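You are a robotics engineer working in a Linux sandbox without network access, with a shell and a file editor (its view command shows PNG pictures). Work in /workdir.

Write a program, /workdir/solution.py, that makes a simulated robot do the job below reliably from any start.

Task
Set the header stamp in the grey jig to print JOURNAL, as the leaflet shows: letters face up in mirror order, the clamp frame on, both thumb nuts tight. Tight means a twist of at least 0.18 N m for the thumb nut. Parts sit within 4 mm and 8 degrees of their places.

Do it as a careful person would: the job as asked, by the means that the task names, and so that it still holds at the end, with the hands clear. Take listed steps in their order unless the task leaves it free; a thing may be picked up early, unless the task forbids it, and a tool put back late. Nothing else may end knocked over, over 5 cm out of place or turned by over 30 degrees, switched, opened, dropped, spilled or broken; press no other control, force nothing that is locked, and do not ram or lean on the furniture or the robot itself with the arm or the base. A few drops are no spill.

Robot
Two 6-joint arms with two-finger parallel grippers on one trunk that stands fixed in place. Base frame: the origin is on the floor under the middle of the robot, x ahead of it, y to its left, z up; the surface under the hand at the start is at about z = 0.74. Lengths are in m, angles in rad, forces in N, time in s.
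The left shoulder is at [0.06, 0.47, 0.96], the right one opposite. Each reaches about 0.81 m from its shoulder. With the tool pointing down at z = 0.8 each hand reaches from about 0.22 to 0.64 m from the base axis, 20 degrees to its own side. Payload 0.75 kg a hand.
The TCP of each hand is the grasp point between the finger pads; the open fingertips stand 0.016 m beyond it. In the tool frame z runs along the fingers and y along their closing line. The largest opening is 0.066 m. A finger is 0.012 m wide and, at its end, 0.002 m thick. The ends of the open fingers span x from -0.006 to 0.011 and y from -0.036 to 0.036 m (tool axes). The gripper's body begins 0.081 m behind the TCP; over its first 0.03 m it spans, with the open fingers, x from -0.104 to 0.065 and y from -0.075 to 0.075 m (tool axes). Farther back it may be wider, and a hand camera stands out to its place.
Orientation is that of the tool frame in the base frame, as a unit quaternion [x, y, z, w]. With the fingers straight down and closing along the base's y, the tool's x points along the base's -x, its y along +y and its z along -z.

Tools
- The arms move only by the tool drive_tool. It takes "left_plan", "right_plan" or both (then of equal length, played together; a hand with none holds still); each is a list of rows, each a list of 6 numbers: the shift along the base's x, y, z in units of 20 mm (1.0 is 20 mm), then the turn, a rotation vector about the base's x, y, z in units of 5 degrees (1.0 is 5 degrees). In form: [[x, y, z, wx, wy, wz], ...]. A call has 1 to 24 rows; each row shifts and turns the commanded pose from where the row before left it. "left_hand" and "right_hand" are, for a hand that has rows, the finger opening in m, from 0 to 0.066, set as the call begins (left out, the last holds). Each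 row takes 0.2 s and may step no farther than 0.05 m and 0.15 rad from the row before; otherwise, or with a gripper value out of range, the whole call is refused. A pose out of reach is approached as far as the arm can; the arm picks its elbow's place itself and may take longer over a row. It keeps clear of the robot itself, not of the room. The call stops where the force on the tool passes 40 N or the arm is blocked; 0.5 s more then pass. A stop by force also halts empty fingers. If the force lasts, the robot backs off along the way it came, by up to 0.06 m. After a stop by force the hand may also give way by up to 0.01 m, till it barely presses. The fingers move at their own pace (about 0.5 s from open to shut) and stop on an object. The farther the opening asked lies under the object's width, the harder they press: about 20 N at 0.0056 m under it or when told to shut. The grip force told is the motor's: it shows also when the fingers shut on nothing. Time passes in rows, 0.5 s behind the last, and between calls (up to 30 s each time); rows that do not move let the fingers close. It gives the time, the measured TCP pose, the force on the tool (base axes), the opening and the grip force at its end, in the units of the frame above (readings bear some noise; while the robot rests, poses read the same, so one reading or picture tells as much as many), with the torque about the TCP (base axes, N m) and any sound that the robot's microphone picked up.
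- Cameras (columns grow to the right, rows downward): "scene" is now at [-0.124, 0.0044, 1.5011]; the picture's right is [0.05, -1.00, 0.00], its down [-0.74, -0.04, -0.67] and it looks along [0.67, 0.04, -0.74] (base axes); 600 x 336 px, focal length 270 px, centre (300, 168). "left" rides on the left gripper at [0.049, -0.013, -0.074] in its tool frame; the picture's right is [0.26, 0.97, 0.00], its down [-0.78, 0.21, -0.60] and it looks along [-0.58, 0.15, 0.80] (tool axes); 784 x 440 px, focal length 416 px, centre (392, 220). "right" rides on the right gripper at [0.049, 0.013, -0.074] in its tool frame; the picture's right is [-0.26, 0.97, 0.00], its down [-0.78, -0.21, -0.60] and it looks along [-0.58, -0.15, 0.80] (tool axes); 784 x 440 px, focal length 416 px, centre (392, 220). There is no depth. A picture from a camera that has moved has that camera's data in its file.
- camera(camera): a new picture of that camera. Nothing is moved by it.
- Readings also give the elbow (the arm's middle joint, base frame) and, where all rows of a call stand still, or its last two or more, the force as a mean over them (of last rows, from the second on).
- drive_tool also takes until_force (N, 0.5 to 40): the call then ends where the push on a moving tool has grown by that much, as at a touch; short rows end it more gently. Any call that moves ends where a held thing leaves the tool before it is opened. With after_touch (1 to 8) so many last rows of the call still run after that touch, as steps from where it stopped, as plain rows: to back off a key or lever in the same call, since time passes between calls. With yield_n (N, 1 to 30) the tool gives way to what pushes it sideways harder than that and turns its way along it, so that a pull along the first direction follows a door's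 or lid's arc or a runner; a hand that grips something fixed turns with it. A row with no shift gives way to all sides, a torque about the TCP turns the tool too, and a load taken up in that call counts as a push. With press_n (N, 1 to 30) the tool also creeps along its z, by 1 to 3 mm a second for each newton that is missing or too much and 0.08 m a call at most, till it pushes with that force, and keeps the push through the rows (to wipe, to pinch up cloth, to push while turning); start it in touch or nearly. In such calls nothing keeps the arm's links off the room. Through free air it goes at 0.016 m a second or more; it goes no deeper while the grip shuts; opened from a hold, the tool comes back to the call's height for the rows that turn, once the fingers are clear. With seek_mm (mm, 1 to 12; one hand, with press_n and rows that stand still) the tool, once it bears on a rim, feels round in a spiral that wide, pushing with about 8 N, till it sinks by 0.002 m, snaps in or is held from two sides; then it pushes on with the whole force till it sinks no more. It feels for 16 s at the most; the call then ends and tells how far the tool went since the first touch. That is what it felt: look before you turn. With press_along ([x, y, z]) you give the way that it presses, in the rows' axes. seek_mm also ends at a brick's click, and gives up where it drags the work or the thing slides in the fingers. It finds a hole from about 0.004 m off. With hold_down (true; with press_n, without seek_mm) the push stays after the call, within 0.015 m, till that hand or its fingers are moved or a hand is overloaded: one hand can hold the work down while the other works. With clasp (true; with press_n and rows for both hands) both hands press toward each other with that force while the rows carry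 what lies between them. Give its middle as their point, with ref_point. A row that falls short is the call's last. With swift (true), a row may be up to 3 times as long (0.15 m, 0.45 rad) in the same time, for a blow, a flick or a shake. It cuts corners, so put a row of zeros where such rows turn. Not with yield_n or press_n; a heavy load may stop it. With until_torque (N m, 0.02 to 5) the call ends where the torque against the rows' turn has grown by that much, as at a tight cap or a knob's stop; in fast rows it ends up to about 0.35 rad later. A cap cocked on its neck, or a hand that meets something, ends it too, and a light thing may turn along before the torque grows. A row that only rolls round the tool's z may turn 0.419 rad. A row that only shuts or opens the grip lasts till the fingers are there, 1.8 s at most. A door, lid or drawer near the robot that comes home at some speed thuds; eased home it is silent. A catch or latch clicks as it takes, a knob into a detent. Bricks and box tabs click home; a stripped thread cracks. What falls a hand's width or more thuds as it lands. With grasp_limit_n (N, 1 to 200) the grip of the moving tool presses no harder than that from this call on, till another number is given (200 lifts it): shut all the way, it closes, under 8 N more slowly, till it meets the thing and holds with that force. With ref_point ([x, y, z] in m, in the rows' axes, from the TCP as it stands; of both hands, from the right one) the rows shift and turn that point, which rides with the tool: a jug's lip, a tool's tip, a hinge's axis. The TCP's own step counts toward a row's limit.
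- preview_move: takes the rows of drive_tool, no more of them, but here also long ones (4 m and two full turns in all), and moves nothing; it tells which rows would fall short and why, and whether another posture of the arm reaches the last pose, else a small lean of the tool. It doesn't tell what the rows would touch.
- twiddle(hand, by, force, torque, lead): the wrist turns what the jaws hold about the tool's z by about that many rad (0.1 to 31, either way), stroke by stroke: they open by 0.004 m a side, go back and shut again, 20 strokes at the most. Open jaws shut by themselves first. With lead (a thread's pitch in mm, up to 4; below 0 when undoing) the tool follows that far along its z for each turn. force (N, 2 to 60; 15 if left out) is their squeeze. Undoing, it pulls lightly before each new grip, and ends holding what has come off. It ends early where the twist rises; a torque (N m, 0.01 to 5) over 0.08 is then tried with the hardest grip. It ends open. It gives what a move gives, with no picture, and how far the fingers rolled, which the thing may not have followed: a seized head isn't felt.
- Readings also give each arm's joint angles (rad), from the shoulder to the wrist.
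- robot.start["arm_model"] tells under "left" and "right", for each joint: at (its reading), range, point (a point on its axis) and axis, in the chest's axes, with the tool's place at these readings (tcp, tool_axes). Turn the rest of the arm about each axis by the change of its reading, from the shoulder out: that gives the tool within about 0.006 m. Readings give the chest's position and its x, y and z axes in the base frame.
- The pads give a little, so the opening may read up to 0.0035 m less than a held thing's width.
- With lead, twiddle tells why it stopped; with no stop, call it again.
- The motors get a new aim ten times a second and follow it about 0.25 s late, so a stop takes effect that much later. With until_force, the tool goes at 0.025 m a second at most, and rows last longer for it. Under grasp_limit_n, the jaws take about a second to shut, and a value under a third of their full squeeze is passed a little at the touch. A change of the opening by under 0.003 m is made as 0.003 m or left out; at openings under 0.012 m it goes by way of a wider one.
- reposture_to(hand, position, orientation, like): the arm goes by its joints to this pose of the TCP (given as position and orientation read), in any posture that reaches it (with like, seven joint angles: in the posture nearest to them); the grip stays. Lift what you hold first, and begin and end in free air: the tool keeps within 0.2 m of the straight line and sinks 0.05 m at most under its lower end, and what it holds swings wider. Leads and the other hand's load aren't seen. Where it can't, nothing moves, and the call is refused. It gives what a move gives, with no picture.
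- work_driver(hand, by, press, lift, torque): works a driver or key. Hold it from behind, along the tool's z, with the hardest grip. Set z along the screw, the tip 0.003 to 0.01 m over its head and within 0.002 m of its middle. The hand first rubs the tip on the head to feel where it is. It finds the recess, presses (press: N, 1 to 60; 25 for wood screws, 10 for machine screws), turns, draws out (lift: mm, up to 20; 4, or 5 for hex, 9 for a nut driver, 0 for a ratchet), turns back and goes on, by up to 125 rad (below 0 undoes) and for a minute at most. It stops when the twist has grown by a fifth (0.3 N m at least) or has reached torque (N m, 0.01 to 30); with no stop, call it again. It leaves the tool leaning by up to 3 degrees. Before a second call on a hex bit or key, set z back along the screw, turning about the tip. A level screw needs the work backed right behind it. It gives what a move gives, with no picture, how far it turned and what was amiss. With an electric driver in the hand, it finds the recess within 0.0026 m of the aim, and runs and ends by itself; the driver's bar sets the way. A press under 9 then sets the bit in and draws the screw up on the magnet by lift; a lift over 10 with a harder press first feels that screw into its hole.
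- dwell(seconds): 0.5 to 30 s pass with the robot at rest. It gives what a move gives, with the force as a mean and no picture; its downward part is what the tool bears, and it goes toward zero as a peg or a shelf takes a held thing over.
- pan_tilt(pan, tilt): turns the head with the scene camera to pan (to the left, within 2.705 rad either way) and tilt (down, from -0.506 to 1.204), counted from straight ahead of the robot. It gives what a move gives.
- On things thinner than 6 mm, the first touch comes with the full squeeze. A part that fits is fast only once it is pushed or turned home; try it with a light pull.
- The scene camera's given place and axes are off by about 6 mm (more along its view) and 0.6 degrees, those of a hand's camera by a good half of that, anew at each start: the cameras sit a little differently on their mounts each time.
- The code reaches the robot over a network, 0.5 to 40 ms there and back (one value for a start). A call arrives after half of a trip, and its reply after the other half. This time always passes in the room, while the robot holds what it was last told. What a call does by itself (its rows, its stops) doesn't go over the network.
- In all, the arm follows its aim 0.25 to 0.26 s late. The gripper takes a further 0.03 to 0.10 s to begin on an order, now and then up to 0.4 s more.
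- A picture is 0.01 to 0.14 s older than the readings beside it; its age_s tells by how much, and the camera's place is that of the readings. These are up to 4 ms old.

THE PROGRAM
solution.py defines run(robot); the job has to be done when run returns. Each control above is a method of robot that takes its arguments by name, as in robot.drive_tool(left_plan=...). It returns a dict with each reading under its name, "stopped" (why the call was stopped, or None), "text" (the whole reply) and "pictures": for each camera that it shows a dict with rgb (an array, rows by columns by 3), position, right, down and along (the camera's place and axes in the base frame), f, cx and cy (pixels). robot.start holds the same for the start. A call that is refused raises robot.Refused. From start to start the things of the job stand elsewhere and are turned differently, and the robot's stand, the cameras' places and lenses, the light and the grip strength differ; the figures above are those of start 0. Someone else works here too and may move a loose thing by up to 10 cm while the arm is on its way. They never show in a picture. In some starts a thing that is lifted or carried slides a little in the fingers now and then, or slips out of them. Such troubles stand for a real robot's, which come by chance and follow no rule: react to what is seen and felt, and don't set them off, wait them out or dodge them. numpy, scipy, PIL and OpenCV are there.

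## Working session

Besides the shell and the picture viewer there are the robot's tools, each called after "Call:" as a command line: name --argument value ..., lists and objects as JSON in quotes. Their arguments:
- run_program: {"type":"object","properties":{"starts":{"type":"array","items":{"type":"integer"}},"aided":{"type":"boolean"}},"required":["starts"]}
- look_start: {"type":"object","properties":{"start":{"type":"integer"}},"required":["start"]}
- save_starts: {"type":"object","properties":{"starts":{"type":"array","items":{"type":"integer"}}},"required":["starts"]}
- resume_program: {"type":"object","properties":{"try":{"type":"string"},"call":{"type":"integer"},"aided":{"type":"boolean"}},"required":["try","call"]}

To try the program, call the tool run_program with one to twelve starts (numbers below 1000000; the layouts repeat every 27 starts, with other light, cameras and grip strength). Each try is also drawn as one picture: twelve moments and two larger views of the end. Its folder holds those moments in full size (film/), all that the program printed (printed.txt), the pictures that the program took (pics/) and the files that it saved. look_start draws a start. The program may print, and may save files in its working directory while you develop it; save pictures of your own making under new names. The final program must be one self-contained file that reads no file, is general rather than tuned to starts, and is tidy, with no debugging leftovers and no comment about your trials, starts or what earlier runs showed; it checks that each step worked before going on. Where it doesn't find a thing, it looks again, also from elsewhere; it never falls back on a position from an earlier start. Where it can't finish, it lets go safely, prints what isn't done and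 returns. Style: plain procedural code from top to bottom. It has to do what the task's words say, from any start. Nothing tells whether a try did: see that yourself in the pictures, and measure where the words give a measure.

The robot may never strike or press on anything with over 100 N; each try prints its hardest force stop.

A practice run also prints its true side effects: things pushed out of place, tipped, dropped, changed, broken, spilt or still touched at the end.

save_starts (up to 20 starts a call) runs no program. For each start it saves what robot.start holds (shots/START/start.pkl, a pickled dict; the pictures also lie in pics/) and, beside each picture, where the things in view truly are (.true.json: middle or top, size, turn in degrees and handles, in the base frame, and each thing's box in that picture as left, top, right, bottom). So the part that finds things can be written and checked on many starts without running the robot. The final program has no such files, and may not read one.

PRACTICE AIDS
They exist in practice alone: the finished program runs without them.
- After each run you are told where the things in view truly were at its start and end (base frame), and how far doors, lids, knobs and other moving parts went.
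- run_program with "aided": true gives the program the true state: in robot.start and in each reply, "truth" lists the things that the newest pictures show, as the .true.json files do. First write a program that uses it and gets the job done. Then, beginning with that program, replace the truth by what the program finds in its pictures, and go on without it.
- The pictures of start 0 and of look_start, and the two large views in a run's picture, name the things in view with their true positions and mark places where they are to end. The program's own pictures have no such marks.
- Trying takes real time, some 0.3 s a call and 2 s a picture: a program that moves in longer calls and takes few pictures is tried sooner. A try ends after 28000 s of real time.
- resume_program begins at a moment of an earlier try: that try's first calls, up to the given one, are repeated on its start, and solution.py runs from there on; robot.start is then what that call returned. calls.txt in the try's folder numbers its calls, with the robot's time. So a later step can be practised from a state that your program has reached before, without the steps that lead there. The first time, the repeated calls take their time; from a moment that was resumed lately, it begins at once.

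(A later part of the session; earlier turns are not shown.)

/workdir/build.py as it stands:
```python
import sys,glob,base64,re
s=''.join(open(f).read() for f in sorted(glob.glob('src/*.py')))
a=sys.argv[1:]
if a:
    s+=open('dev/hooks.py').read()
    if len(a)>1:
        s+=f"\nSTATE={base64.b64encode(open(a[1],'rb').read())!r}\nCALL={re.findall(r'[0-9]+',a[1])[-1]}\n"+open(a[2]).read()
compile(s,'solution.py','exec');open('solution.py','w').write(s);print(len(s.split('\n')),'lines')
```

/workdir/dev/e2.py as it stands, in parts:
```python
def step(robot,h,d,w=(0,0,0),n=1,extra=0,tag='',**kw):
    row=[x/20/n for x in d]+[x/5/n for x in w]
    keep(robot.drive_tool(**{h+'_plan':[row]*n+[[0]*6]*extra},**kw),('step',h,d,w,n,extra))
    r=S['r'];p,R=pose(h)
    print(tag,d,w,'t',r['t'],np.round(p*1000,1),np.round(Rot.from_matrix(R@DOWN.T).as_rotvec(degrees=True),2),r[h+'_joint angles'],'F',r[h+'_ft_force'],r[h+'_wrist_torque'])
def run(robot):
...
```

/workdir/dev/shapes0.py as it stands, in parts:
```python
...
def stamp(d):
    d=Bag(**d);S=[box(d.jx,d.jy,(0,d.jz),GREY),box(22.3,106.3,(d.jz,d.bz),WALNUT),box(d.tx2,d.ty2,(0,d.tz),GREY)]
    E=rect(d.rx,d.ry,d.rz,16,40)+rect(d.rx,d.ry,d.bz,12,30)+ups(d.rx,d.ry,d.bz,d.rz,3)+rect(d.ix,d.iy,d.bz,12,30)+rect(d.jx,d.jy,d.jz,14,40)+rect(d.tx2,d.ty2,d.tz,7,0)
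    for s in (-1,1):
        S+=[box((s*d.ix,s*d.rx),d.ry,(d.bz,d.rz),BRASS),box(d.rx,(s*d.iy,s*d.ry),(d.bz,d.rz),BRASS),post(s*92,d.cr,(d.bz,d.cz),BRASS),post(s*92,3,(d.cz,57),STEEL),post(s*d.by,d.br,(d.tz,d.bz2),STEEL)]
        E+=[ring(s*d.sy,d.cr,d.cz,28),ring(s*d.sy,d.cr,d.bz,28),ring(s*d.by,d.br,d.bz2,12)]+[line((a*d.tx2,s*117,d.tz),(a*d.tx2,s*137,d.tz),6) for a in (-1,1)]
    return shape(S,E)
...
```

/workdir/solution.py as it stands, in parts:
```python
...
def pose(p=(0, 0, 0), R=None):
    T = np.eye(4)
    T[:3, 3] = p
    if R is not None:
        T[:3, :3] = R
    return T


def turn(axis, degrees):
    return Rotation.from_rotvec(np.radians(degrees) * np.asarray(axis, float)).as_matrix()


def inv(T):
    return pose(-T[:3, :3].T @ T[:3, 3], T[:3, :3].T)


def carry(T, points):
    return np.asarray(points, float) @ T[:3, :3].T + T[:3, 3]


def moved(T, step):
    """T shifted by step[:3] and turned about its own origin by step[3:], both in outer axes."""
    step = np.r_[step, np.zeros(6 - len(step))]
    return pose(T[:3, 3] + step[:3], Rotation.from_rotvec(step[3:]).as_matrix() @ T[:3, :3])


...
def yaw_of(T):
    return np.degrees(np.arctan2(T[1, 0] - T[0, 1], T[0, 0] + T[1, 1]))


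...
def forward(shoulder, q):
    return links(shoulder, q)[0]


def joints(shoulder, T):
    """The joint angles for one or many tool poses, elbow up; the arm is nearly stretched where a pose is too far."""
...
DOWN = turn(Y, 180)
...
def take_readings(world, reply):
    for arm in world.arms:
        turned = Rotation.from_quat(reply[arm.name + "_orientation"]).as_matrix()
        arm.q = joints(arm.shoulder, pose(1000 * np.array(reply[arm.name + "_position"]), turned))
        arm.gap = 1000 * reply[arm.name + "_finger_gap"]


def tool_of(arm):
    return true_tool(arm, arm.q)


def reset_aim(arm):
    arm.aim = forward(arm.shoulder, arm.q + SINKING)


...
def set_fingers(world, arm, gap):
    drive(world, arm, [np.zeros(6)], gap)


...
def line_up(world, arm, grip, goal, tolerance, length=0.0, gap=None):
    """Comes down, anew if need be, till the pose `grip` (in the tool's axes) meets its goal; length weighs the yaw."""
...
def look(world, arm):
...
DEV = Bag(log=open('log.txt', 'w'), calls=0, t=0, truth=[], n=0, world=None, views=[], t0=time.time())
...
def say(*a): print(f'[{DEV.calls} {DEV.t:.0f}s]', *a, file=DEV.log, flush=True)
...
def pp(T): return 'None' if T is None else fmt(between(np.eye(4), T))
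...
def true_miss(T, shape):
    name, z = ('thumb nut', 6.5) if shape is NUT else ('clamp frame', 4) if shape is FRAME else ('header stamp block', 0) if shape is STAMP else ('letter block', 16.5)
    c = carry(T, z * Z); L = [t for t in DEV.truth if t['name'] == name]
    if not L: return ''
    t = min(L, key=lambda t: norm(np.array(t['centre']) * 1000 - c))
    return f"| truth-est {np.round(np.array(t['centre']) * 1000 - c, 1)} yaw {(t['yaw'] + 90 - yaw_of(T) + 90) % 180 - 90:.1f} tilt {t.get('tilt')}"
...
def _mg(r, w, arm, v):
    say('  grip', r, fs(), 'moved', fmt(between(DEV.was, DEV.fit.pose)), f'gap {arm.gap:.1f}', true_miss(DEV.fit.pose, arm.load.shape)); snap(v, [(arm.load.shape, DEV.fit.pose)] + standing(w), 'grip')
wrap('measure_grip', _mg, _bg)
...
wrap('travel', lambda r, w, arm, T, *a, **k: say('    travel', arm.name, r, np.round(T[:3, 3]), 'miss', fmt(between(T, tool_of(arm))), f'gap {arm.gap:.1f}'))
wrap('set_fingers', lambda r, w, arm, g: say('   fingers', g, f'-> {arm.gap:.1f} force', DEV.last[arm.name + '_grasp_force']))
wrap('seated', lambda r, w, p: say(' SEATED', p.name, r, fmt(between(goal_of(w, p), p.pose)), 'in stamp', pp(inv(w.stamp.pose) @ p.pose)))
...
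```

View /workdir/runs/010_start1/film.png

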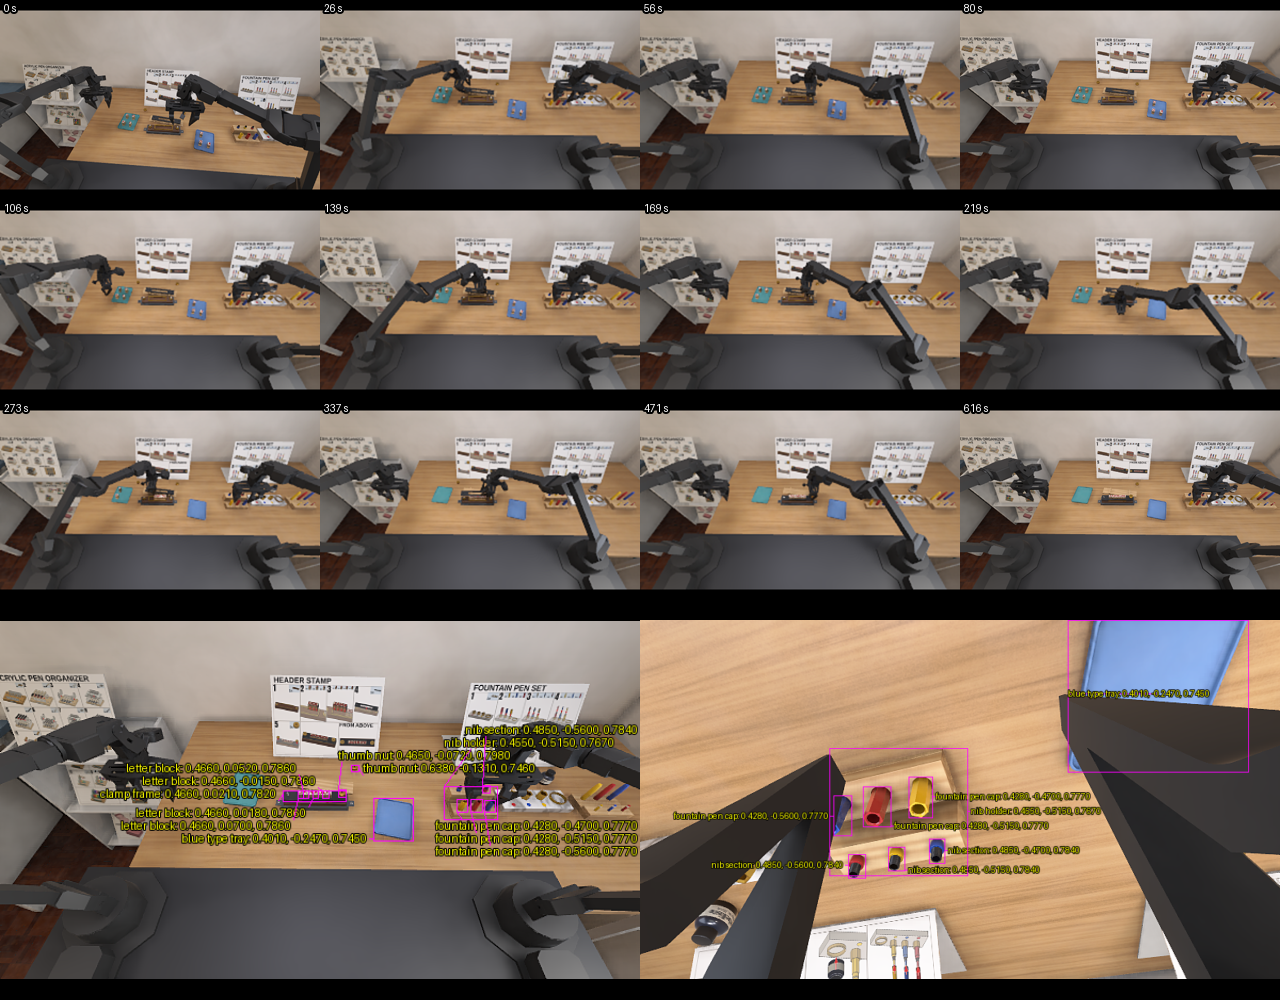

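```bash
cd /workdir; cat > dev/x1.py <<'EOF'

def nut_truth(w, arm):
    v = look(w, arm)
    L = [t for t in DEV.truth if t['name'] == 'thumb nut']
    return [(t['centre'], t['yaw'], t.get('tilt')) for t in L], [(t['centre'], t['yaw']) for t in DEV.truth if t['name'] == 'header stamp block']
def rep(w, arm, tag):
    r = DEV.last
    say(tag, 'tool in stamp', pp(inv(w.stamp.pose) @ tool_of(arm)), 'q', arm.q, 'aim-q', (joints(arm.shoulder, arm.aim) - arm.q) * 1000, f'gap {arm.gap:.1f}', 'F', r[arm.name + '_ft_force'], 'T', r[arm.name + '_wrist_torque'], r[arm.name + '_grasp_force'])
def roll(w, arm, to, gap=None, down=0):
    q = joints(arm.shoulder, arm.aim); by = to - q[5]; n = int(abs(by) / 0.41) + 1
    row = np.r_[0, 0, -down / 20 / n, np.degrees(arm.aim[:3, 2] * by / n) / 5].tolist()
    arm.aim = moved(arm.aim @ pose(R=turn(Z, np.degrees(by))), -down * Z)
    r = w.robot.drive_tool(**{arm.name + '_plan': [row] * n}, **({} if gap is None else {arm.name + '_hand': gap / 1000}))
    take_readings(w, r)
    if r['stopped']: reset_aim(arm)
def experiment(w):
    take_readings(w, w.robot.start); arm = w.arms[1]
    set_fingers(w, arm, 0)
    reset_aim(arm); arm.aim = moved(arm.aim, -3.9 * Z)
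    rep(w, arm, 'start'); say(nut_truth(w, arm))
    for k in range(7):
        roll(w, arm, 2.85); rep(w, arm, 'turned'); say(nut_truth(w, arm))
        set_fingers(w, arm, 36); rep(w, arm, 'open')
        roll(w, arm, -2.85); rep(w, arm, 'back'); say(nut_truth(w, arm))
        set_fingers(w, arm, 0); rep(w, arm, 'shut')
EOF
python3 build.py dev runs/010_start1/state_202.pkl dev/x1.py; sed -i 's/^CALL=202/CALL=232/' solution.py; grep -n '^CALL' solution.py; sed -n 225,236p runs/010_start1/calls.txt
```

```text
1379 lines
1353:CALL=232
225 398.5 s drive_tool
226 402.5 s drive_tool
227 402.6 s camera
228 404.3 s drive_tool
229 406.0 s drive_tool
230 407.8 s drive_tool
231 409.5 s drive_tool
232 410.4 s drive_tool
233 470.9 s twiddle
234 470.9 s camera
235 541.8 s twiddle
236 541.8 s camera
```

Call:
resume_program --try "010_start1" --call 232 --aided true

```text
start 1: the program ran to its end; ended at 472 s after 44 calls; force stops 0; side effects: stamp nut0 is still touched; picture: runs/011_start1/film.png
truly, at the start (base frame, m): letter block middle [0.488, 0.257, 0.76], turned -97.0 degrees; letter block middle [0.375, -0.215, 0.76], turned -103.0 degrees; letter block middle [0.439, -0.23, 0.76], turned -103.0 degrees; letter block middle [0.363, -0.264, 0.76], turned -103.0 degrees; letter block middle [0.554, 0.248, 0.76], turned -97.0 degrees; letter block middle [0.495, 0.306, 0.76], turned -97.0 degrees; letter block middle [0.56, 0.298, 0.76], turned -97.0 degrees; clamp frame middle [0.551, 0.005, 0.758], turned -98.0 degrees; thumb nut middle [0.638, -0.131, 0.746], turned 76.0 degrees; teal type tray middle [0.524, 0.277, 0.745], turned -97.0 degrees; header stamp block middle [0.465, 0.02, 0.772], turned -90.0 degrees; blue type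 tray middle [0.401, -0.247, 0.745], turned -103.0 degrees; frame rest middle [0.551, 0.005, 0.747], turned -98.0 degrees
truly, at the end (base frame, m): letter block middle [0.465, -0.03, 0.787], turned -91.0 degrees; letter block middle [0.465, -0.015, 0.787], turned -90.0 degrees; letter block middle [0.465, 0.002, 0.787], turned -90.0 degrees; letter block middle [0.465, 0.018, 0.787], turned -90.0 degrees; letter block middle [0.465, 0.035, 0.787], turned -90.0 degrees; letter block middle [0.465, 0.052, 0.787], turned -90.0 degrees; letter block middle [0.465, 0.069, 0.787], turned -89.0 degrees; clamp frame middle [0.465, 0.02, 0.782], turned -90.0 degrees; thumb nut middle [0.465, -0.072, 0.793], turned 32.0 degrees; header stamp block middle [0.465, 0.02, 0.772], turned -90.0 degrees; frame rest middle [0.552, 0.005, 0.747], turned -98.0 degrees; blue type tray middle [0.401, -0.247, 0.745], turned -103.0 degrees; header stamp leaflet middle [0.794, -0.019, 0.873], turned -92.0 degrees; teal type tray middle [0.524, 0.277, 0.745], turned -97.0 degrees; fountain pen cap middle [0.428, -0.47, 0.777], turned -90.0 degrees; nib holder middle [0.455, -0.515, 0.767], turned -90.0 degrees
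```

```bash
cd /workdir; cut -c1-330 runs/011_start1/log.txt | grep -v '  stamp '
```

```text
[233 412s]    fingers 0 -> 24.8 force 22.1
[233 412s] start tool in stamp 0.3 -93.2 74.9 162.8 -76.0 -1.9 q [ 0.79  0.98  0.81 -0.05  1.39 -1.46] aim-q [-4.   -1.31  1.11 -0.08 -8.79  0.41] gap 24.8 F [-8.5, -8.0, 5.6] T [-0.07, 0.13, 0.0] 22.1
[234 412s] ([([0.464, -0.073, 0.804], 68.0, 1)], [([0.466, 0.021, 0.772], -90.0)])
[235 414s] turned tool in stamp 0.1 -91.8 69.0 -152.0 -94.4 2.2 q [ 0.79  1.    0.79 -0.04  1.4   2.83] aim-q [ -4.56 -21.86  20.96  -4.62 -15.81  15.96] gap 25.2 F [1.6, 2.6, -0.3] T [-0.3, -0.11, 0.03] 22.1
[236 414s] ([([0.465, -0.072, 0.798], -178.0, 0)], [([0.465, 0.02, 0.772], -90.0)])
[237 416s]    fingers 36 -> 36.0 force 0.0
[237 416s] open tool in stamp -0.0 -92.1 68.8 -152.3 -93.8 2.4 q [ 0.79  1.    0.79 -0.04  1.4   2.84] aim-q [ -3.42 -22.32  21.21  -7.2  -17.14  10.41] gap 36.0 F [-0.4, -0.2, 1.2] T [0.21, -0.17, 0.01] 0.0
[238 419s] back tool in stamp -1.4 -93.1 66.2 -173.7 -45.2 3.1 q [ 0.79  1.    0.8  -0.04  1.39 -2.85] aim-q [ -4.21 -22.15  11.78  -6.   -12.89  -2.7 ] gap 36.0 F [-3.9, -3.5, -0.2] T [0.02, -0.01, -0.03] 0.0
[239 419s] ([([0.465, -0.072, 0.798], -178.0, 0)], [([0.465, 0.02, 0.772], -90.0)])
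[240 420s]    fingers 0 -> 24.8 force 21.6
[240 420s] shut tool in stamp -1.4 -93.1 66.2 -173.7 -45.4 3.1 q [ 0.79  1.    0.8  -0.04  1.39 -2.85] aim-q [ -4.22 -22.09  11.67  -5.95 -12.79  -0.79] gap 24.8 F [-1.3, -2.0, 0.0] T [-0.01, 0.04, -0.05] 21.6
[241 423s] turned tool in stamp 0.3 -92.0 66.4 -152.1 -94.1 2.4 q [ 0.79  1.    0.79 -0.04  1.39  2.84] aim-q [ -3.21 -26.89  22.04  -7.06 -13.29  14.91] gap 24.5 F [12.5, 13.9, 2.3] T [-0.2, 0.1, 0.03] 22.2
[242 423s] ([([0.464, -0.072, 0.797], -131.0, 0)], [([0.465, 0.02, 0.772], -90.0)])
[243 424s]    fingers 36 -> 36.4 force 0.1
[243 424s] open tool in stamp -1.0 -94.2 63.9 -152.7 -93.7 2.9 q [ 0.79  1.    0.8  -0.04  1.39  2.84] aim-q [ -3.45 -24.9    9.53  -2.77 -10.2    6.33] gap 36.4 F [2.2, 2.1, 0.0] T [0.03, 0.08, -0.03] 0.1
[244 428s] back tool in stamp -0.9 -93.9 65.2 -174.0 -45.1 3.3 q [ 0.79  1.    0.8  -0.04  1.4  -2.85] aim-q [ -3.44 -26.47  17.04  -3.58 -17.63  -4.24] gap 36.4 F [-8.5, -9.2, -0.5] T [0.15, -0.25, 0.03] 0.1
[245 428s] ([([0.465, -0.072, 0.797], -131.0, 0)], [([0.465, 0.02, 0.772], -90.0)])
[246 429s]    fingers 0 -> 24.5 force 22.0
[246 429s] shut tool in stamp -1.6 -93.0 65.2 -173.8 -45.4 3.3 q [ 0.79  1.    0.8  -0.04  1.4  -2.85] aim-q [ -4.83 -25.99  16.17  -5.31 -16.16  -1.45] gap 24.5 F [-2.1, -1.1, -0.7] T [-0.07, 0.11, -0.03] 22.0
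[247 432s] turned tool in stamp -0.6 -93.1 66.0 -152.2 -94.1 2.9 q [ 0.79  1.    0.79 -0.04  1.4   2.84] aim-q [ -3.15 -26.66  19.99  -6.58 -17.83  13.23] gap 24.5 F [3.4, 2.4, -0.3] T [-0.1, 0.03, 0.02] 22.4
[248 432s] ([([0.464, -0.072, 0.797], -101.0, 0)], [([0.465, 0.02, 0.772], -90.0)])
[249 433s]    fingers 36 -> 35.6 force 0.1
[249 433s] open tool in stamp -0.7 -93.2 65.9 -152.5 -93.7 2.9 q [ 0.79  1.    0.79 -0.04  1.4   2.84] aim-q [ -3.09 -26.07  18.48  -6.74 -16.98   7.78] gap 35.6 F [6.2, 5.5, 1.1] T [-0.18, 0.17, 0.03] 0.1
[250 436s] back tool in stamp -1.9 -94.2 63.2 -174.0 -45.1 3.3 q [ 0.79  1.    0.81 -0.04  1.39 -2.84] aim-q [ -4.3  -23.98   5.26  -3.56  -8.39  -5.49] gap 35.6 F [-6.6, -7.0, -0.4] T [0.17, -0.19, -0.01] 0.1
[251 436s] ([([0.465, -0.072, 0.796], -101.0, 0)], [([0.465, 0.02, 0.772], -90.0)])
[252 437s]    fingers 0 -> 24.5 force 22.3
[252 437s] shut tool in stamp -2.0 -93.4 64.5 -174.0 -45.3 3.3 q [ 0.79  1.    0.8  -0.04  1.4  -2.85] aim-q [ -5.41 -24.96  11.66  -3.62 -13.79  -4.43] gap 24.5 F [-8.8, -8.9, -0.3] T [0.18, -0.2, 0.0] 22.3
[253 441s] turned tool in stamp -0.5 -93.4 65.2 -152.2 -94.2 2.9 q [ 0.79  1.    0.8  -0.04  1.4   2.83] aim-q [ -2.67 -26.83  17.59  -6.51 -15.18  15.3 ] gap 24.5 F [5.0, 5.9, 0.4] T [-0.17, 0.18, 0.02] 21.8
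[254 441s] ([([0.465, -0.072, 0.796], -71.0, 0)], [([0.465, 0.02, 0.772], -90.0)])
[255 442s]    fingers 36 -> 35.6 force 0.1
[255 442s] open tool in stamp -0.6 -93.5 65.0 -152.6 -93.5 2.9 q [ 0.79  1.    0.8  -0.04  1.4   2.84] aim-q [ -2.59 -26.51  16.27  -6.72 -14.38   6.47] gap 35.6 F [6.1, 6.2, -0.5] T [-0.03, 0.02, 0.05] 0.1
[256 445s] back tool in stamp -1.2 -94.2 62.5 -174.1 -44.9 3.3 q [ 0.79  1.    0.8  -0.04  1.39 -2.84] aim-q [ -3.4  -27.67  10.17  -3.62  -9.58  -6.96] gap 35.6 F [-1.8, -1.6, -1.0] T [0.22, -0.12, 0.01] 0.0
[257 445s] ([([0.465, -0.072, 0.795], -71.0, 0)], [([0.465, 0.02, 0.772], -90.0)])
[258 446s]    fingers 0 -> 24.5 force 21.9
[258 446s] shut tool in stamp -2.4 -93.3 63.2 -173.8 -45.8 3.3 q [ 0.79  1.    0.8  -0.04  1.39 -2.85] aim-q [ -6.09 -25.38   8.03  -3.44  -9.66   1.  ] gap 24.5 F [-8.4, -8.1, 0.2] T [0.24, -0.16, 0.0] 21.9
[259 450s] turned tool in stamp -0.6 -93.2 64.5 -152.4 -94.2 2.8 q [ 0.79  1.    0.8  -0.04  1.39  2.84] aim-q [ -4.41 -27.39  16.54  -2.18 -12.75  10.9 ] gap 24.5 F [5.4, 5.3, -0.7] T [-0.08, 0.15, 0.04] 22.5
[260 450s] ([([0.465, -0.072, 0.795], -41.0, 0)], [([0.465, 0.02, 0.772], -90.0)])
[261 450s]    fingers 36 -> 35.6 force 0.1
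[261 450s] open tool in stamp -0.7 -93.2 64.5 -152.8 -93.6 3.0 q [ 0.79  1.    0.79 -0.04  1.4   2.85] aim-q [ -4.3  -29.37  20.4   -2.89 -16.7    4.07] gap 35.6 F [5.1, 5.9, 0.8] T [-0.05, 0.05, 0.0] 0.1
[262 454s] back tool in stamp -1.5 -94.3 62.9 -174.0 -45.1 3.3 q [ 0.79  1.    0.81 -0.04  1.39 -2.85] aim-q [ -3.68 -25.55   7.35  -3.53  -8.88  -4.86] gap 35.6 F [8.7, 9.1, -0.9] T [-0.13, 0.23, -0.03] 0.1
[263 454s] ([([0.465, -0.072, 0.795], -41.0, 0)], [([0.465, 0.02, 0.772], -90.0)])
[264 455s]    fingers 0 -> 24.5 force 21.8
[264 455s] shut tool in stamp -2.1 -93.5 62.9 -173.7 -45.8 3.5 q [ 0.79  1.    0.8  -0.04  1.39 -2.85] aim-q [ -4.53 -26.93  10.11  -6.15 -10.81   3.16] gap 24.5 F [6.6, 7.4, 0.9] T [-0.3, 0.07, -0.05] 21.8
[265 458s] turned tool in stamp -0.4 -93.4 63.8 -152.5 -93.9 2.9 q [ 0.79  1.01  0.79 -0.04  1.4   2.84] aim-q [ -3.18 -29.61  18.55  -4.66 -13.98   9.9 ] gap 24.5 F [8.3, 8.6, 0.1] T [-0.09, 0.3, 0.0] 21.8
[266 458s] ([([0.465, -0.072, 0.794], -11.0, 0)], [([0.465, 0.02, 0.772], -90.0)])
[267 459s]    fingers 36 -> 35.6 force 0.0
[267 459s] open tool in stamp -0.4 -93.4 63.9 -152.8 -93.2 2.8 q [ 0.79  1.    0.8  -0.04  1.39  2.85] aim-q [ -2.6  -27.06  13.64  -6.31  -9.36   1.76] gap 35.6 F [4.6, 5.2, 0.5] T [0.02, -0.03, 0.01] 0.0
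[268 462s] back tool in stamp -1.6 -95.9 62.8 -174.2 -44.9 3.7 q [ 0.79  1.    0.81 -0.04  1.39 -2.84] aim-q [ -1.7  -24.02   3.8   -3.87 -11.25  -5.23] gap 35.6 F [-1.8, -1.7, -1.2] T [0.02, -0.07, 0.04] 0.1
[269 462s] ([([0.465, -0.072, 0.794], -3.0, 0)], [([0.465, 0.02, 0.772], -90.0)])
[270 464s]    fingers 0 -> 24.8 force 21.9
[270 464s] shut tool in stamp -2.7 -93.6 62.7 -173.8 -45.5 3.5 q [ 0.79  1.    0.81 -0.04  1.39 -2.85] aim-q [ -5.11 -24.46   4.54  -6.26  -7.74   0.04] gap 24.8 F [-9.0, -8.8, 0.3] T [0.27, -0.17, -0.01] 21.9
[271 467s] turned tool in stamp -1.0 -93.6 66.3 -152.2 -94.1 2.9 q [ 0.79  1.    0.8  -0.04  1.4   2.84] aim-q [ -2.9  -23.08  13.93  -6.55 -15.35  13.37] gap 25.2 F [2.5, 2.2, -0.3] T [-0.14, 0.08, 0.02] 22.1
[272 467s] ([([0.464, -0.072, 0.795], 30.0, 1)], [([0.465, 0.02, 0.773], -90.0)])
[273 468s]    fingers 36 -> 36.0 force 0.0
[273 468s] open tool in stamp -1.0 -93.6 66.2 -152.5 -93.8 2.9 q [ 0.79  1.    0.8  -0.04  1.4   2.84] aim-q [ -3.54 -23.74  15.17  -4.73 -16.54   7.95] gap 36.0 F [-2.4, -1.1, -1.3] T [0.04, -0.04, 0.03] 0.0
[274 471s] back tool in stamp -0.9 -95.6 62.6 -174.2 -44.9 3.3 q [ 0.79  1.    0.81 -0.04  1.39 -2.84] aim-q [ -1.91 -24.38   3.91  -1.78  -7.59  -5.96] gap 36.0 F [-2.4, -1.9, -1.8] T [0.17, -0.09, 0.0] 0.0
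[275 471s] ([([0.465, -0.072, 0.793], 30.0, 0)], [([0.465, 0.02, 0.772], -90.0)])
[276 472s]    fingers 0 -> 24.8 force 21.9
[276 472s] shut tool in stamp -2.6 -93.3 62.9 -173.8 -45.4 3.5 q [ 0.79  1.    0.81 -0.04  1.39 -2.85] aim-q [ -5.34 -25.82   7.92  -6.33  -9.82  -2.03] gap 24.8 F [-3.0, -1.7, -0.3] T [-0.1, -0.05, 0.04] 21.9
[276 472s] END real 472s cpu 2s
```

```bash
cd /workdir; python3 - <<'EOF'
s=open('dev/x1.py').read()
s=s[:s.index('def experiment')]
open('dev/xc.py','w').write(s)
open('dev/x2.py','w').write(s+'''def experiment(w):
    take_readings(w, w.robot.start); arm = w.arms[1]
    arm.aim = forward(arm.shoulder, arm.q + np.array([-5.34, -25.82, 7.92, -6.33, -9.82, -2.03]) / 1000)
    for k, to in enumerate(np.arange(-2.45, 2.9, 0.4)):
        roll(w, arm, to); rep(w, arm, 'turned'); say(nut_truth(w, arm))
    set_fingers(w, arm, 36); rep(w, arm, 'open')
    roll(w, arm, -2.85); rep(w, arm, 'back'); say(nut_truth(w, arm))
    set_fingers(w, arm, 0); rep(w, arm, 'shut')
    for k, to in enumerate(np.arange(-2.8, -2.2, 0.05)):
        roll(w, arm, to); rep(w, arm, 'turned')
    say(nut_truth(w, arm))
''')
EOF
python3 build.py dev runs/010_start1/state_202.pkl dev/x2.py; sed -i 's/^CALL=202/CALL=276/' solution.py; tail -3 runs/011_start1/calls.txt
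```

```text
1380 lines
274 471.2 s drive_tool
275 471.2 s camera
276 472.2 s drive_tool
```

Call:
resume_program --try "011_start1" --call 276 --aided true

```text
start 1: the program ran to its end; ended at 500 s after 45 calls; force stops 1, the hardest at 40 N; side effects: stamp nut0 is still touched; picture: runs/012_start1/film.png
truly, at the start (base frame, m): letter block middle [0.488, 0.257, 0.76], turned -97.0 degrees; letter block middle [0.375, -0.215, 0.76], turned -103.0 degrees; letter block middle [0.439, -0.23, 0.76], turned -103.0 degrees; letter block middle [0.363, -0.264, 0.76], turned -103.0 degrees; letter block middle [0.554, 0.248, 0.76], turned -97.0 degrees; letter block middle [0.495, 0.306, 0.76], turned -97.0 degrees; letter block middle [0.56, 0.298, 0.76], turned -97.0 degrees; clamp frame middle [0.551, 0.005, 0.758], turned -98.0 degrees; thumb nut middle [0.638, -0.131, 0.746], turned 76.0 degrees; teal type tray middle [0.524, 0.277, 0.745], turned -97.0 degrees; header stamp block middle [0.465, 0.02, 0.772], turned -90.0 degrees; blue type tray middle [0.401, -0.247, 0.745], turned -103.0 degrees; frame rest middle [0.551, 0.005, 0.747], turned -98.0 degrees
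truly, at the end (base frame, m): letter block middle [0.465, -0.03, 0.786], turned -90.0 degrees; letter block middle [0.465, -0.015, 0.786], turned -90.0 degrees; letter block middle [0.465, 0.003, 0.786], turned -90.0 degrees; letter block middle [0.465, 0.019, 0.786], turned -90.0 degrees; letter block middle [0.465, 0.035, 0.786], turned -90.0 degrees; letter block middle [0.465, 0.053, 0.786], turned -90.0 degrees; letter block middle [0.465, 0.07, 0.786], turned -90.0 degrees; clamp frame middle [0.466, 0.02, 0.782], turned -90.0 degrees; thumb nut middle [0.465, -0.072, 0.792], turned -55.0 degrees; header stamp block middle [0.465, 0.02, 0.772], turned -90.0 degrees; frame rest middle [0.552, 0.005, 0.747], turned -98.0 degrees; blue type tray middle [0.401, -0.247, 0.745], turned -103.0 degrees; header stamp leaflet middle [0.794, -0.019, 0.873], turned -92.0 degrees; teal type tray middle [0.524, 0.277, 0.745], turned -97.0 degrees; fountain pen cap middle [0.428, -0.47, 0.777], turned -90.0 degrees; fountain pen cap middle [0.428, -0.515, 0.777], turned -90.0 degrees
```

```bash
cd /workdir; cut -c1-330 runs/012_start1/log.txt | grep -v '  stamp '
```

```text
[277 473s] turned tool in stamp -2.9 -92.6 62.9 179.5 10.9 -3.4 q [ 0.79  1.    0.8  -0.04  1.39 -2.46] aim-q [ -6.96 -25.47   7.6   -5.6   -8.65   6.86] gap 24.8 F [3.4, 4.1, 0.8] T [-0.02, 0.3, -0.04] 21.8
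[278 473s] ([([0.465, -0.072, 0.793], 10.0, 0)], [([0.465, 0.02, 0.772], -90.0)])
[279 474s] turned tool in stamp -3.4 -91.5 63.0 177.9 -24.3 -3.2 q [ 0.79  1.    0.8  -0.04  1.39 -2.06] aim-q [ -8.85 -25.85   8.75  -5.9   -7.82  11.94] gap 24.8 F [-4.4, -3.7, 0.6] T [0.03, 0.06, 0.03] 22.0
[280 474s] ([([0.464, -0.072, 0.793], -12.0, 0)], [([0.465, 0.02, 0.772], -90.0)])
[281 475s] turned tool in stamp -3.0 -90.3 63.3 169.4 -59.3 -2.6 q [ 0.79  1.    0.81 -0.04  1.38 -1.66] aim-q [-10.37 -22.84   3.72  -4.26   2.21   9.24] gap 24.8 F [9.5, 10.7, -0.3] T [-0.03, 0.16, 0.05] 22.3
[282 475s] ([([0.464, -0.072, 0.793], -35.0, 0)], [([0.465, 0.02, 0.772], -90.0)])
[283 476s] turned tool in stamp -2.4 -89.5 63.2 154.2 -91.5 -1.8 q [ 0.8   1.    0.81 -0.05  1.37 -1.26] aim-q [-12.64 -22.99   3.98   1.69   6.78   7.43] gap 24.8 F [6.1, 7.3, -0.3] T [0.02, 0.18, 0.07] 21.6
[284 476s] ([([0.464, -0.073, 0.793], -57.0, 1)], [([0.464, 0.019, 0.772], -90.0)])
[285 477s] turned tool in stamp -0.9 -90.7 63.5 133.2 -119.8 -1.5 q [ 0.79  1.    0.81 -0.05  1.38 -0.87] aim-q [ -9.64 -23.65   6.29   2.73   5.29  16.31] gap 24.5 F [-0.4, 0.9, -0.7] T [0.3, -0.28, 0.15] 22.1
[286 477s] ([([0.464, -0.073, 0.793], -69.0, 1)], [([0.464, 0.019, 0.772], -90.0)])
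[287 477s] turned tool in stamp -0.3 -92.5 63.6 106.2 -143.8 -0.8 q [ 0.79  1.    0.8  -0.05  1.38 -0.46] aim-q [ -8.02 -23.99   7.37   6.61  -0.18  12.78] gap 25.2 F [1.2, 1.7, -0.7] T [0.31, -0.24, 0.15] 22.3
[288 477s] ([([0.465, -0.072, 0.792], -82.0, 0)], [([0.465, 0.02, 0.772], -90.0)])
[289 478s] turned tool in stamp -2.1 -94.0 64.7 76.0 -161.1 -0.0 q [ 0.79  1.    0.81 -0.05  1.39 -0.07] aim-q [ -8.44 -22.06   6.94   6.89 -12.48  21.74] gap 24.5 F [-11.8, -11.2, -0.4] T [0.08, -0.2, 0.19] 22.0
[290 478s] ([([0.465, -0.072, 0.793], -83.0, 0)], [([0.465, 0.02, 0.773], -90.0)])
[291 479s] turned tool in stamp -3.9 -94.3 63.5 43.1 -172.2 0.7 q [ 0.79  1.    0.8  -0.05  1.4   0.32] aim-q [ -9.17 -26.04  10.39   3.83 -21.76  30.53] gap 23.4 F [3.0, 2.5, 1.8] T [-0.04, -0.07, 0.32] 21.8
[292 479s] ([([0.466, -0.071, 0.793], -82.0, 1), ([0.638, -0.131, 0.746], 76.0, 0)], [([0.466, 0.021, 0.772], -90.0)])
[293 480s] turned tool in stamp -7.6 -92.0 63.8 7.5 -177.1 1.8 q [ 0.8   1.01  0.79 -0.05  1.42  0.73] aim-q [-15.4  -30.18  18.98   0.31 -34.68  18.35] gap 20.9 F [-8.9, -8.0, 2.7] T [0.17, -0.13, 0.19] 21.9
[294 480s] ([([0.467, -0.071, 0.793], -83.0, 2), ([0.638, -0.131, 0.746], 76.0, 0)], [([0.466, 0.021, 0.773], -90.0)])
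[295 482s]    ! drive_tool stopped in row 1 (right hand): the held thing left the tool; the commanded pose is now the measured one stopped in row 1 (right hand): the held thing left the tool; the commanded pose is now the measured one
[295 482s] turned tool in stamp -16.5 -82.6 64.6 -27.9 -175.1 1.7 q [ 0.82  1.    0.8  -0.04  1.41  1.15] aim-q [-4. -6. -3.  0.  0.  0.] gap 0.0 F [-3.1, -0.7, 0.2] T [0.02, -0.1, 0.03] 16.6
[296 482s] ([], [([0.465, 0.02, 0.772], -90.0)])
[297 483s] turned tool in stamp -15.1 -83.6 65.7 -62.1 -166.6 2.7 q [ 0.82  1.    0.8  -0.04  1.41  1.55] aim-q [-2.83 -5.78  0.2   5.29 -3.32  2.8 ] gap 0.0 F [2.3, 3.8, 1.1] T [-0.15, 0.02, 0.01] 17.2
[298 483s] ([], [([0.465, 0.02, 0.772], -90.0)])
[299 483s] turned tool in stamp -15.4 -83.1 66.3 -93.9 -151.5 3.7 q [ 0.82  1.    0.79 -0.04  1.42  1.94] aim-q [ -4.36  -9.99  10.69   6.75 -13.34   5.06] gap 0.0 F [-8.8, -8.7, 0.9] T [0.25, -0.14, 0.01] 17.1
[300 483s] ([([0.465, -0.072, 0.792], -80.0, 0), ([0.638, -0.131, 0.746], 76.0, 0)], [([0.465, 0.02, 0.772], -90.0)])
[301 484s] turned tool in stamp -14.5 -83.0 68.4 -122.6 -130.2 4.1 q [ 0.82  1.    0.78 -0.05  1.43  2.35] aim-q [ -4.26 -10.77  19.34   9.77 -20.42   3.38] gap 0.0 F [-11.6, -12.6, 0.7] T [0.18, -0.18, 0.02] 16.8
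[302 484s] ([([0.465, -0.072, 0.792], -80.0, 0)], [([0.465, 0.02, 0.772], -90.0)])
[303 485s] turned tool in stamp -13.9 -83.7 68.6 -146.7 -103.5 4.6 q [ 0.82  1.01  0.77 -0.05  1.43  2.75] aim-q [ -3.47 -13.65  25.49  12.13 -26.81   1.52] gap 0.0 F [-4.3, -3.9, 1.9] T [0.03, 0.04, 0.02] 17.2
[304 485s] ([([0.465, -0.072, 0.792], -80.0, 0)], [([0.465, 0.02, 0.772], -90.0)])
[305 486s]    fingers 36 -> 34.9 force 0.0
[305 486s] open tool in stamp -28.1 -74.4 68.9 -145.9 -104.4 6.0 q [ 0.85  1.01  0.78 -0.04  1.45  2.76] aim-q [-30.63 -12.79  24.23   5.33 -40.54 -11.4 ] gap 34.9 F [-15.0, -11.0, 5.2] T [-0.16, 0.02, -0.04] 0.0
[306 488s]    ! drive_tool stopped in row 9 (right hand): the force on the tool passed its limit at 40 N (the readings are from after the stop); the commanded pose is now the measured one stops so far: 1, the hardest at 40 N | stopped in row 9 (right hand): the force on the tool passed its limit at 40 N (the readings are from af
[306 488s] back tool in stamp -16.0 -98.1 66.0 81.9 -153.0 -0.3 q [ 0.8   1.01  0.78 -0.03  1.48 -0.17] aim-q [-4. -6. -3. -0.  0.  0.] gap 36.0 F [3.1, 2.0, -0.1] T [0.13, -0.24, 0.0] 0.1
[307 488s] ([([0.465, -0.072, 0.793], -36.0, 0)], [([0.465, 0.02, 0.772], -90.0)])
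[308 489s]    ! drive_tool None stops so far: 1, the hardest at 40 N
[308 489s]    fingers 0 -> 0.0 force 17.2
[308 489s] shut tool in stamp -10.6 -105.1 65.6 80.6 -153.6 0.1 q [ 0.78  1.01  0.79 -0.03  1.48 -0.17] aim-q [10.42 -3.62 -9.07  4.05  0.8  -2.43] gap 0.0 F [6.7, 4.2, 1.5] T [-0.03, -0.07, -0.05] 17.2
[309 491s]    ! drive_tool None stops so far: 1, the hardest at 40 N
[309 491s] turned tool in stamp -17.2 -102.0 69.4 172.7 39.9 -12.2 q [ 0.79  1.02  0.75 -0.03  1.54 -2.79] aim-q [  0.09 -19.08  31.6   -1.25 -53.61 -12.24] gap 0.0 F [-10.2, -11.7, 3.5] T [0.07, -0.02, -0.02] 17.3
[310 492s]    ! drive_tool None stops so far: 1, the hardest at 40 N
[310 492s] turned tool in stamp -17.4 -101.8 69.2 173.3 37.0 -11.9 q [ 0.79  1.02  0.75 -0.03  1.53 -2.75] aim-q [ -0.23 -15.66  24.49  -1.79 -46.96   4.27] gap 0.0 F [3.7, 3.0, 8.1] T [-0.2, 0.1, 0.0] 16.7
[311 493s]    ! drive_tool None stops so far: 1, the hardest at 40 N
[311 493s] turned tool in stamp -17.7 -101.2 69.1 173.9 32.7 -11.9 q [ 0.79  1.02  0.75 -0.03  1.53 -2.7 ] aim-q [ -1.48 -18.64  29.9   -1.54 -50.67   3.89] gap 0.0 F [-9.4, -11.5, 3.8] T [-0.11, 0.01, -0.03] 16.8
[312 494s]    ! drive_tool None stops so far: 1, the hardest at 40 N
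[312 494s] turned tool in stamp -17.9 -100.7 69.1 174.3 28.6 -11.9 q [ 0.79  1.03  0.74 -0.03  1.54 -2.66] aim-q [ -3.1  -23.26  39.04   0.45 -57.94   5.69] gap 0.0 F [-2.5, -5.4, 4.3] T [-0.26, 0.12, 0.02] 16.4
[313 494s]    ! drive_tool None stops so far: 1, the hardest at 40 N
[313 494s] turned tool in stamp -18.1 -100.4 68.9 175.0 24.2 -11.7 q [ 0.79  1.02  0.75 -0.03  1.53 -2.61] aim-q [ -2.58 -19.4   30.85  -2.74 -49.87   5.6 ] gap 0.0 F [4.9, 5.4, 8.3] T [-0.17, 0.07, -0.03] 17.0
[314 495s]    ! drive_tool None stops so far: 1, the hardest at 40 N
[314 495s] turned tool in stamp -18.6 -99.9 69.0 175.5 19.9 -11.3 q [ 0.8   1.02  0.75 -0.03  1.53 -2.56] aim-q [ -4.3  -15.87  24.5   -1.56 -44.32   5.08] gap 0.0 F [-3.3, -3.0, 5.2] T [-0.22, 0.22, -0.02] 16.6
[315 496s]    ! drive_tool None stops so far: 1, the hardest at 40 N
[315 496s] turned tool in stamp -19.0 -99.2 69.0 175.8 14.9 -11.3 q [ 0.8   1.02  0.75 -0.03  1.53 -2.5 ] aim-q [ -5.06 -17.79  28.27  -3.34 -46.65  -1.9 ] gap 0.0 F [-0.2, -0.8, 5.8] T [-0.13, 0.14, 0.01] 16.9
[316 497s]    ! drive_tool None stops so far: 1, the hardest at 40 N
[316 497s] turned tool in stamp -19.3 -98.8 69.0 175.8 10.6 -11.1 q [ 0.8   1.02  0.75 -0.03  1.53 -2.45] aim-q [ -6.54 -18.81  30.21  -1.74 -48.05  -1.73] gap 0.0 F [0.0, -0.7, 5.6] T [-0.2, 0.26, -0.03] 17.6
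[317 498s]    ! drive_tool None stops so far: 1, the hardest at 40 N
[317 498s] turned tool in stamp -19.3 -98.0 68.9 176.0 6.4 -11.0 q [ 0.8   1.03  0.74 -0.03  1.53 -2.4 ] aim-q [ -6.67 -21.44  35.19  -4.2  -49.59   0.28] gap 0.0 F [-14.4, -15.4, 3.1] T [0.09, -0.2, 0.02] 17.0
[318 498s]    ! drive_tool None stops so far: 1, the hardest at 40 N
[318 498s] turned tool in stamp -19.5 -97.5 68.8 176.0 2.2 -10.8 q [ 0.8   1.03  0.74 -0.03  1.53 -2.35] aim-q [ -7.66 -21.78  35.61  -3.92 -48.79   1.06] gap 0.0 F [-7.8, -9.5, 4.8] T [0.14, -0.22, 0.02] 16.8
[319 499s]    ! drive_tool None stops so far: 1, the hardest at 40 N
[319 499s] turned tool in stamp -19.8 -97.3 69.2 175.9 -2.1 -10.6 q [ 0.8   1.02  0.75 -0.02  1.53 -2.3 ] aim-q [ -7.97 -18.27  29.93  -4.84 -44.45   2.64] gap 0.0 F [2.6, 3.2, 4.7] T [-0.17, 0.22, 0.0] 16.7
[320 500s]    ! drive_tool None stops so far: 1, the hardest at 40 N
[320 500s] turned tool in stamp -20.1 -96.8 69.2 175.8 -6.1 -10.5 q [ 0.8   1.02  0.75 -0.02  1.53 -2.26] aim-q [ -8.23 -18.24  29.98  -6.96 -43.78   6.45] gap 0.0 F [-8.0, -8.8, 2.5] T [-0.08, -0.05, 0.04] 16.8
[321 500s] ([([0.465, -0.072, 0.792], -55.0, 0)], [([0.465, 0.02, 0.772], -90.0)])
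[321 500s] END real 172s cpu 3s
```

```bash
cd /workdir; python3 - <<'EOF'
s=open('dev/xc.py').read()
open('dev/x2.py','w').write(s+'''def centre(w, arm, z=66):
    set_fingers(w, arm, 38)
    T = tool_of(arm); R = turn(Z, yaw_of(T @ pose(R=DOWN))) @ DOWN
    line_up(w, arm, np.eye(4), pose(carry(w.stamp.pose, (-0.8, -91.8, z)), R), 0.8)
    set_fingers(w, arm, 0); rep(w, arm, 'shut')
def experiment(w):
    take_readings(w, w.robot.start); arm = w.arms[1]
    arm.aim = forward(arm.shoulder, arm.q + np.array([-4, -20, -8, 0, 0, 0]) / 1000)
    centre(w, arm)
    roll(w, arm, -1.7); rep(w, arm, 'turned'); say(nut_truth(w, arm))
    say([t for t in DEV.truth if t['name'] == 'thumb nut'])
    for j in range(4):
        centre(w, arm)
        for k in range(12 if j == 0 else 7):
            roll(w, arm, joints(arm.shoulder, arm.aim)[5] + 0.06); rep(w, arm, 'turned'); say(nut_truth(w, arm))
    set_fingers(w, arm, 38)
''')
EOF
python3 build.py dev runs/010_start1/state_202.pkl dev/x2.py; sed -i 's/^CALL=202/CALL=276/' solution.py
```

```text
1385 lines
```

Call:
resume_program --try "011_start1" --call 276 --aided true

```text
start 1: the program ran to its end; ended at 528 s after 87 calls; force stops 0; side effects: none; picture: runs/013_start1/film.png
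truly, at the start (base frame, m): letter block middle [0.488, 0.257, 0.76], turned -97.0 degrees; letter block middle [0.375, -0.215, 0.76], turned -103.0 degrees; letter block middle [0.439, -0.23, 0.76], turned -103.0 degrees; letter block middle [0.363, -0.264, 0.76], turned -103.0 degrees; letter block middle [0.554, 0.248, 0.76], turned -97.0 degrees; letter block middle [0.495, 0.306, 0.76], turned -97.0 degrees; letter block middle [0.56, 0.298, 0.76], turned -97.0 degrees; clamp frame middle [0.551, 0.005, 0.758], turned -98.0 degrees; thumb nut middle [0.638, -0.131, 0.746], turned 76.0 degrees; teal type tray middle [0.524, 0.277, 0.745], turned -97.0 degrees; header stamp block middle [0.465, 0.02, 0.772], turned -90.0 degrees; blue type tray middle [0.401, -0.247, 0.745], turned -103.0 degrees; frame rest middle [0.551, 0.005, 0.747], turned -98.0 degrees
truly, at the end (base frame, m): letter block middle [0.465, -0.015, 0.786], turned -90.0 degrees; letter block middle [0.465, 0.002, 0.786], turned -90.0 degrees; letter block middle [0.465, 0.019, 0.786], turned -90.0 degrees; letter block middle [0.465, 0.052, 0.786], turned -90.0 degrees; letter block middle [0.465, 0.069, 0.786], turned -89.0 degrees; clamp frame middle [0.465, 0.019, 0.782], turned -90.0 degrees; thumb nut middle [0.465, -0.072, 0.792], turned -98.0 degrees; thumb nut middle [0.638, -0.131, 0.746], turned 76.0 degrees; header stamp block middle [0.465, 0.02, 0.772], turned -90.0 degrees; frame rest middle [0.552, 0.005, 0.747], turned -98.0 degrees; blue type tray middle [0.401, -0.247, 0.745], turned -103.0 degrees; header stamp leaflet middle [0.794, -0.019, 0.873], turned -92.0 degrees; teal type tray middle [0.524, 0.277, 0.745], turned -97.0 degrees; fountain pen cap middle [0.428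, -0.47, 0.777], turned -90.0 degrees; nib holder middle [0.455, -0.515, 0.767], turned -90.0 degrees; fountain pen cap middle [0.428, -0.515, 0.777], turned -90.0 degrees
```

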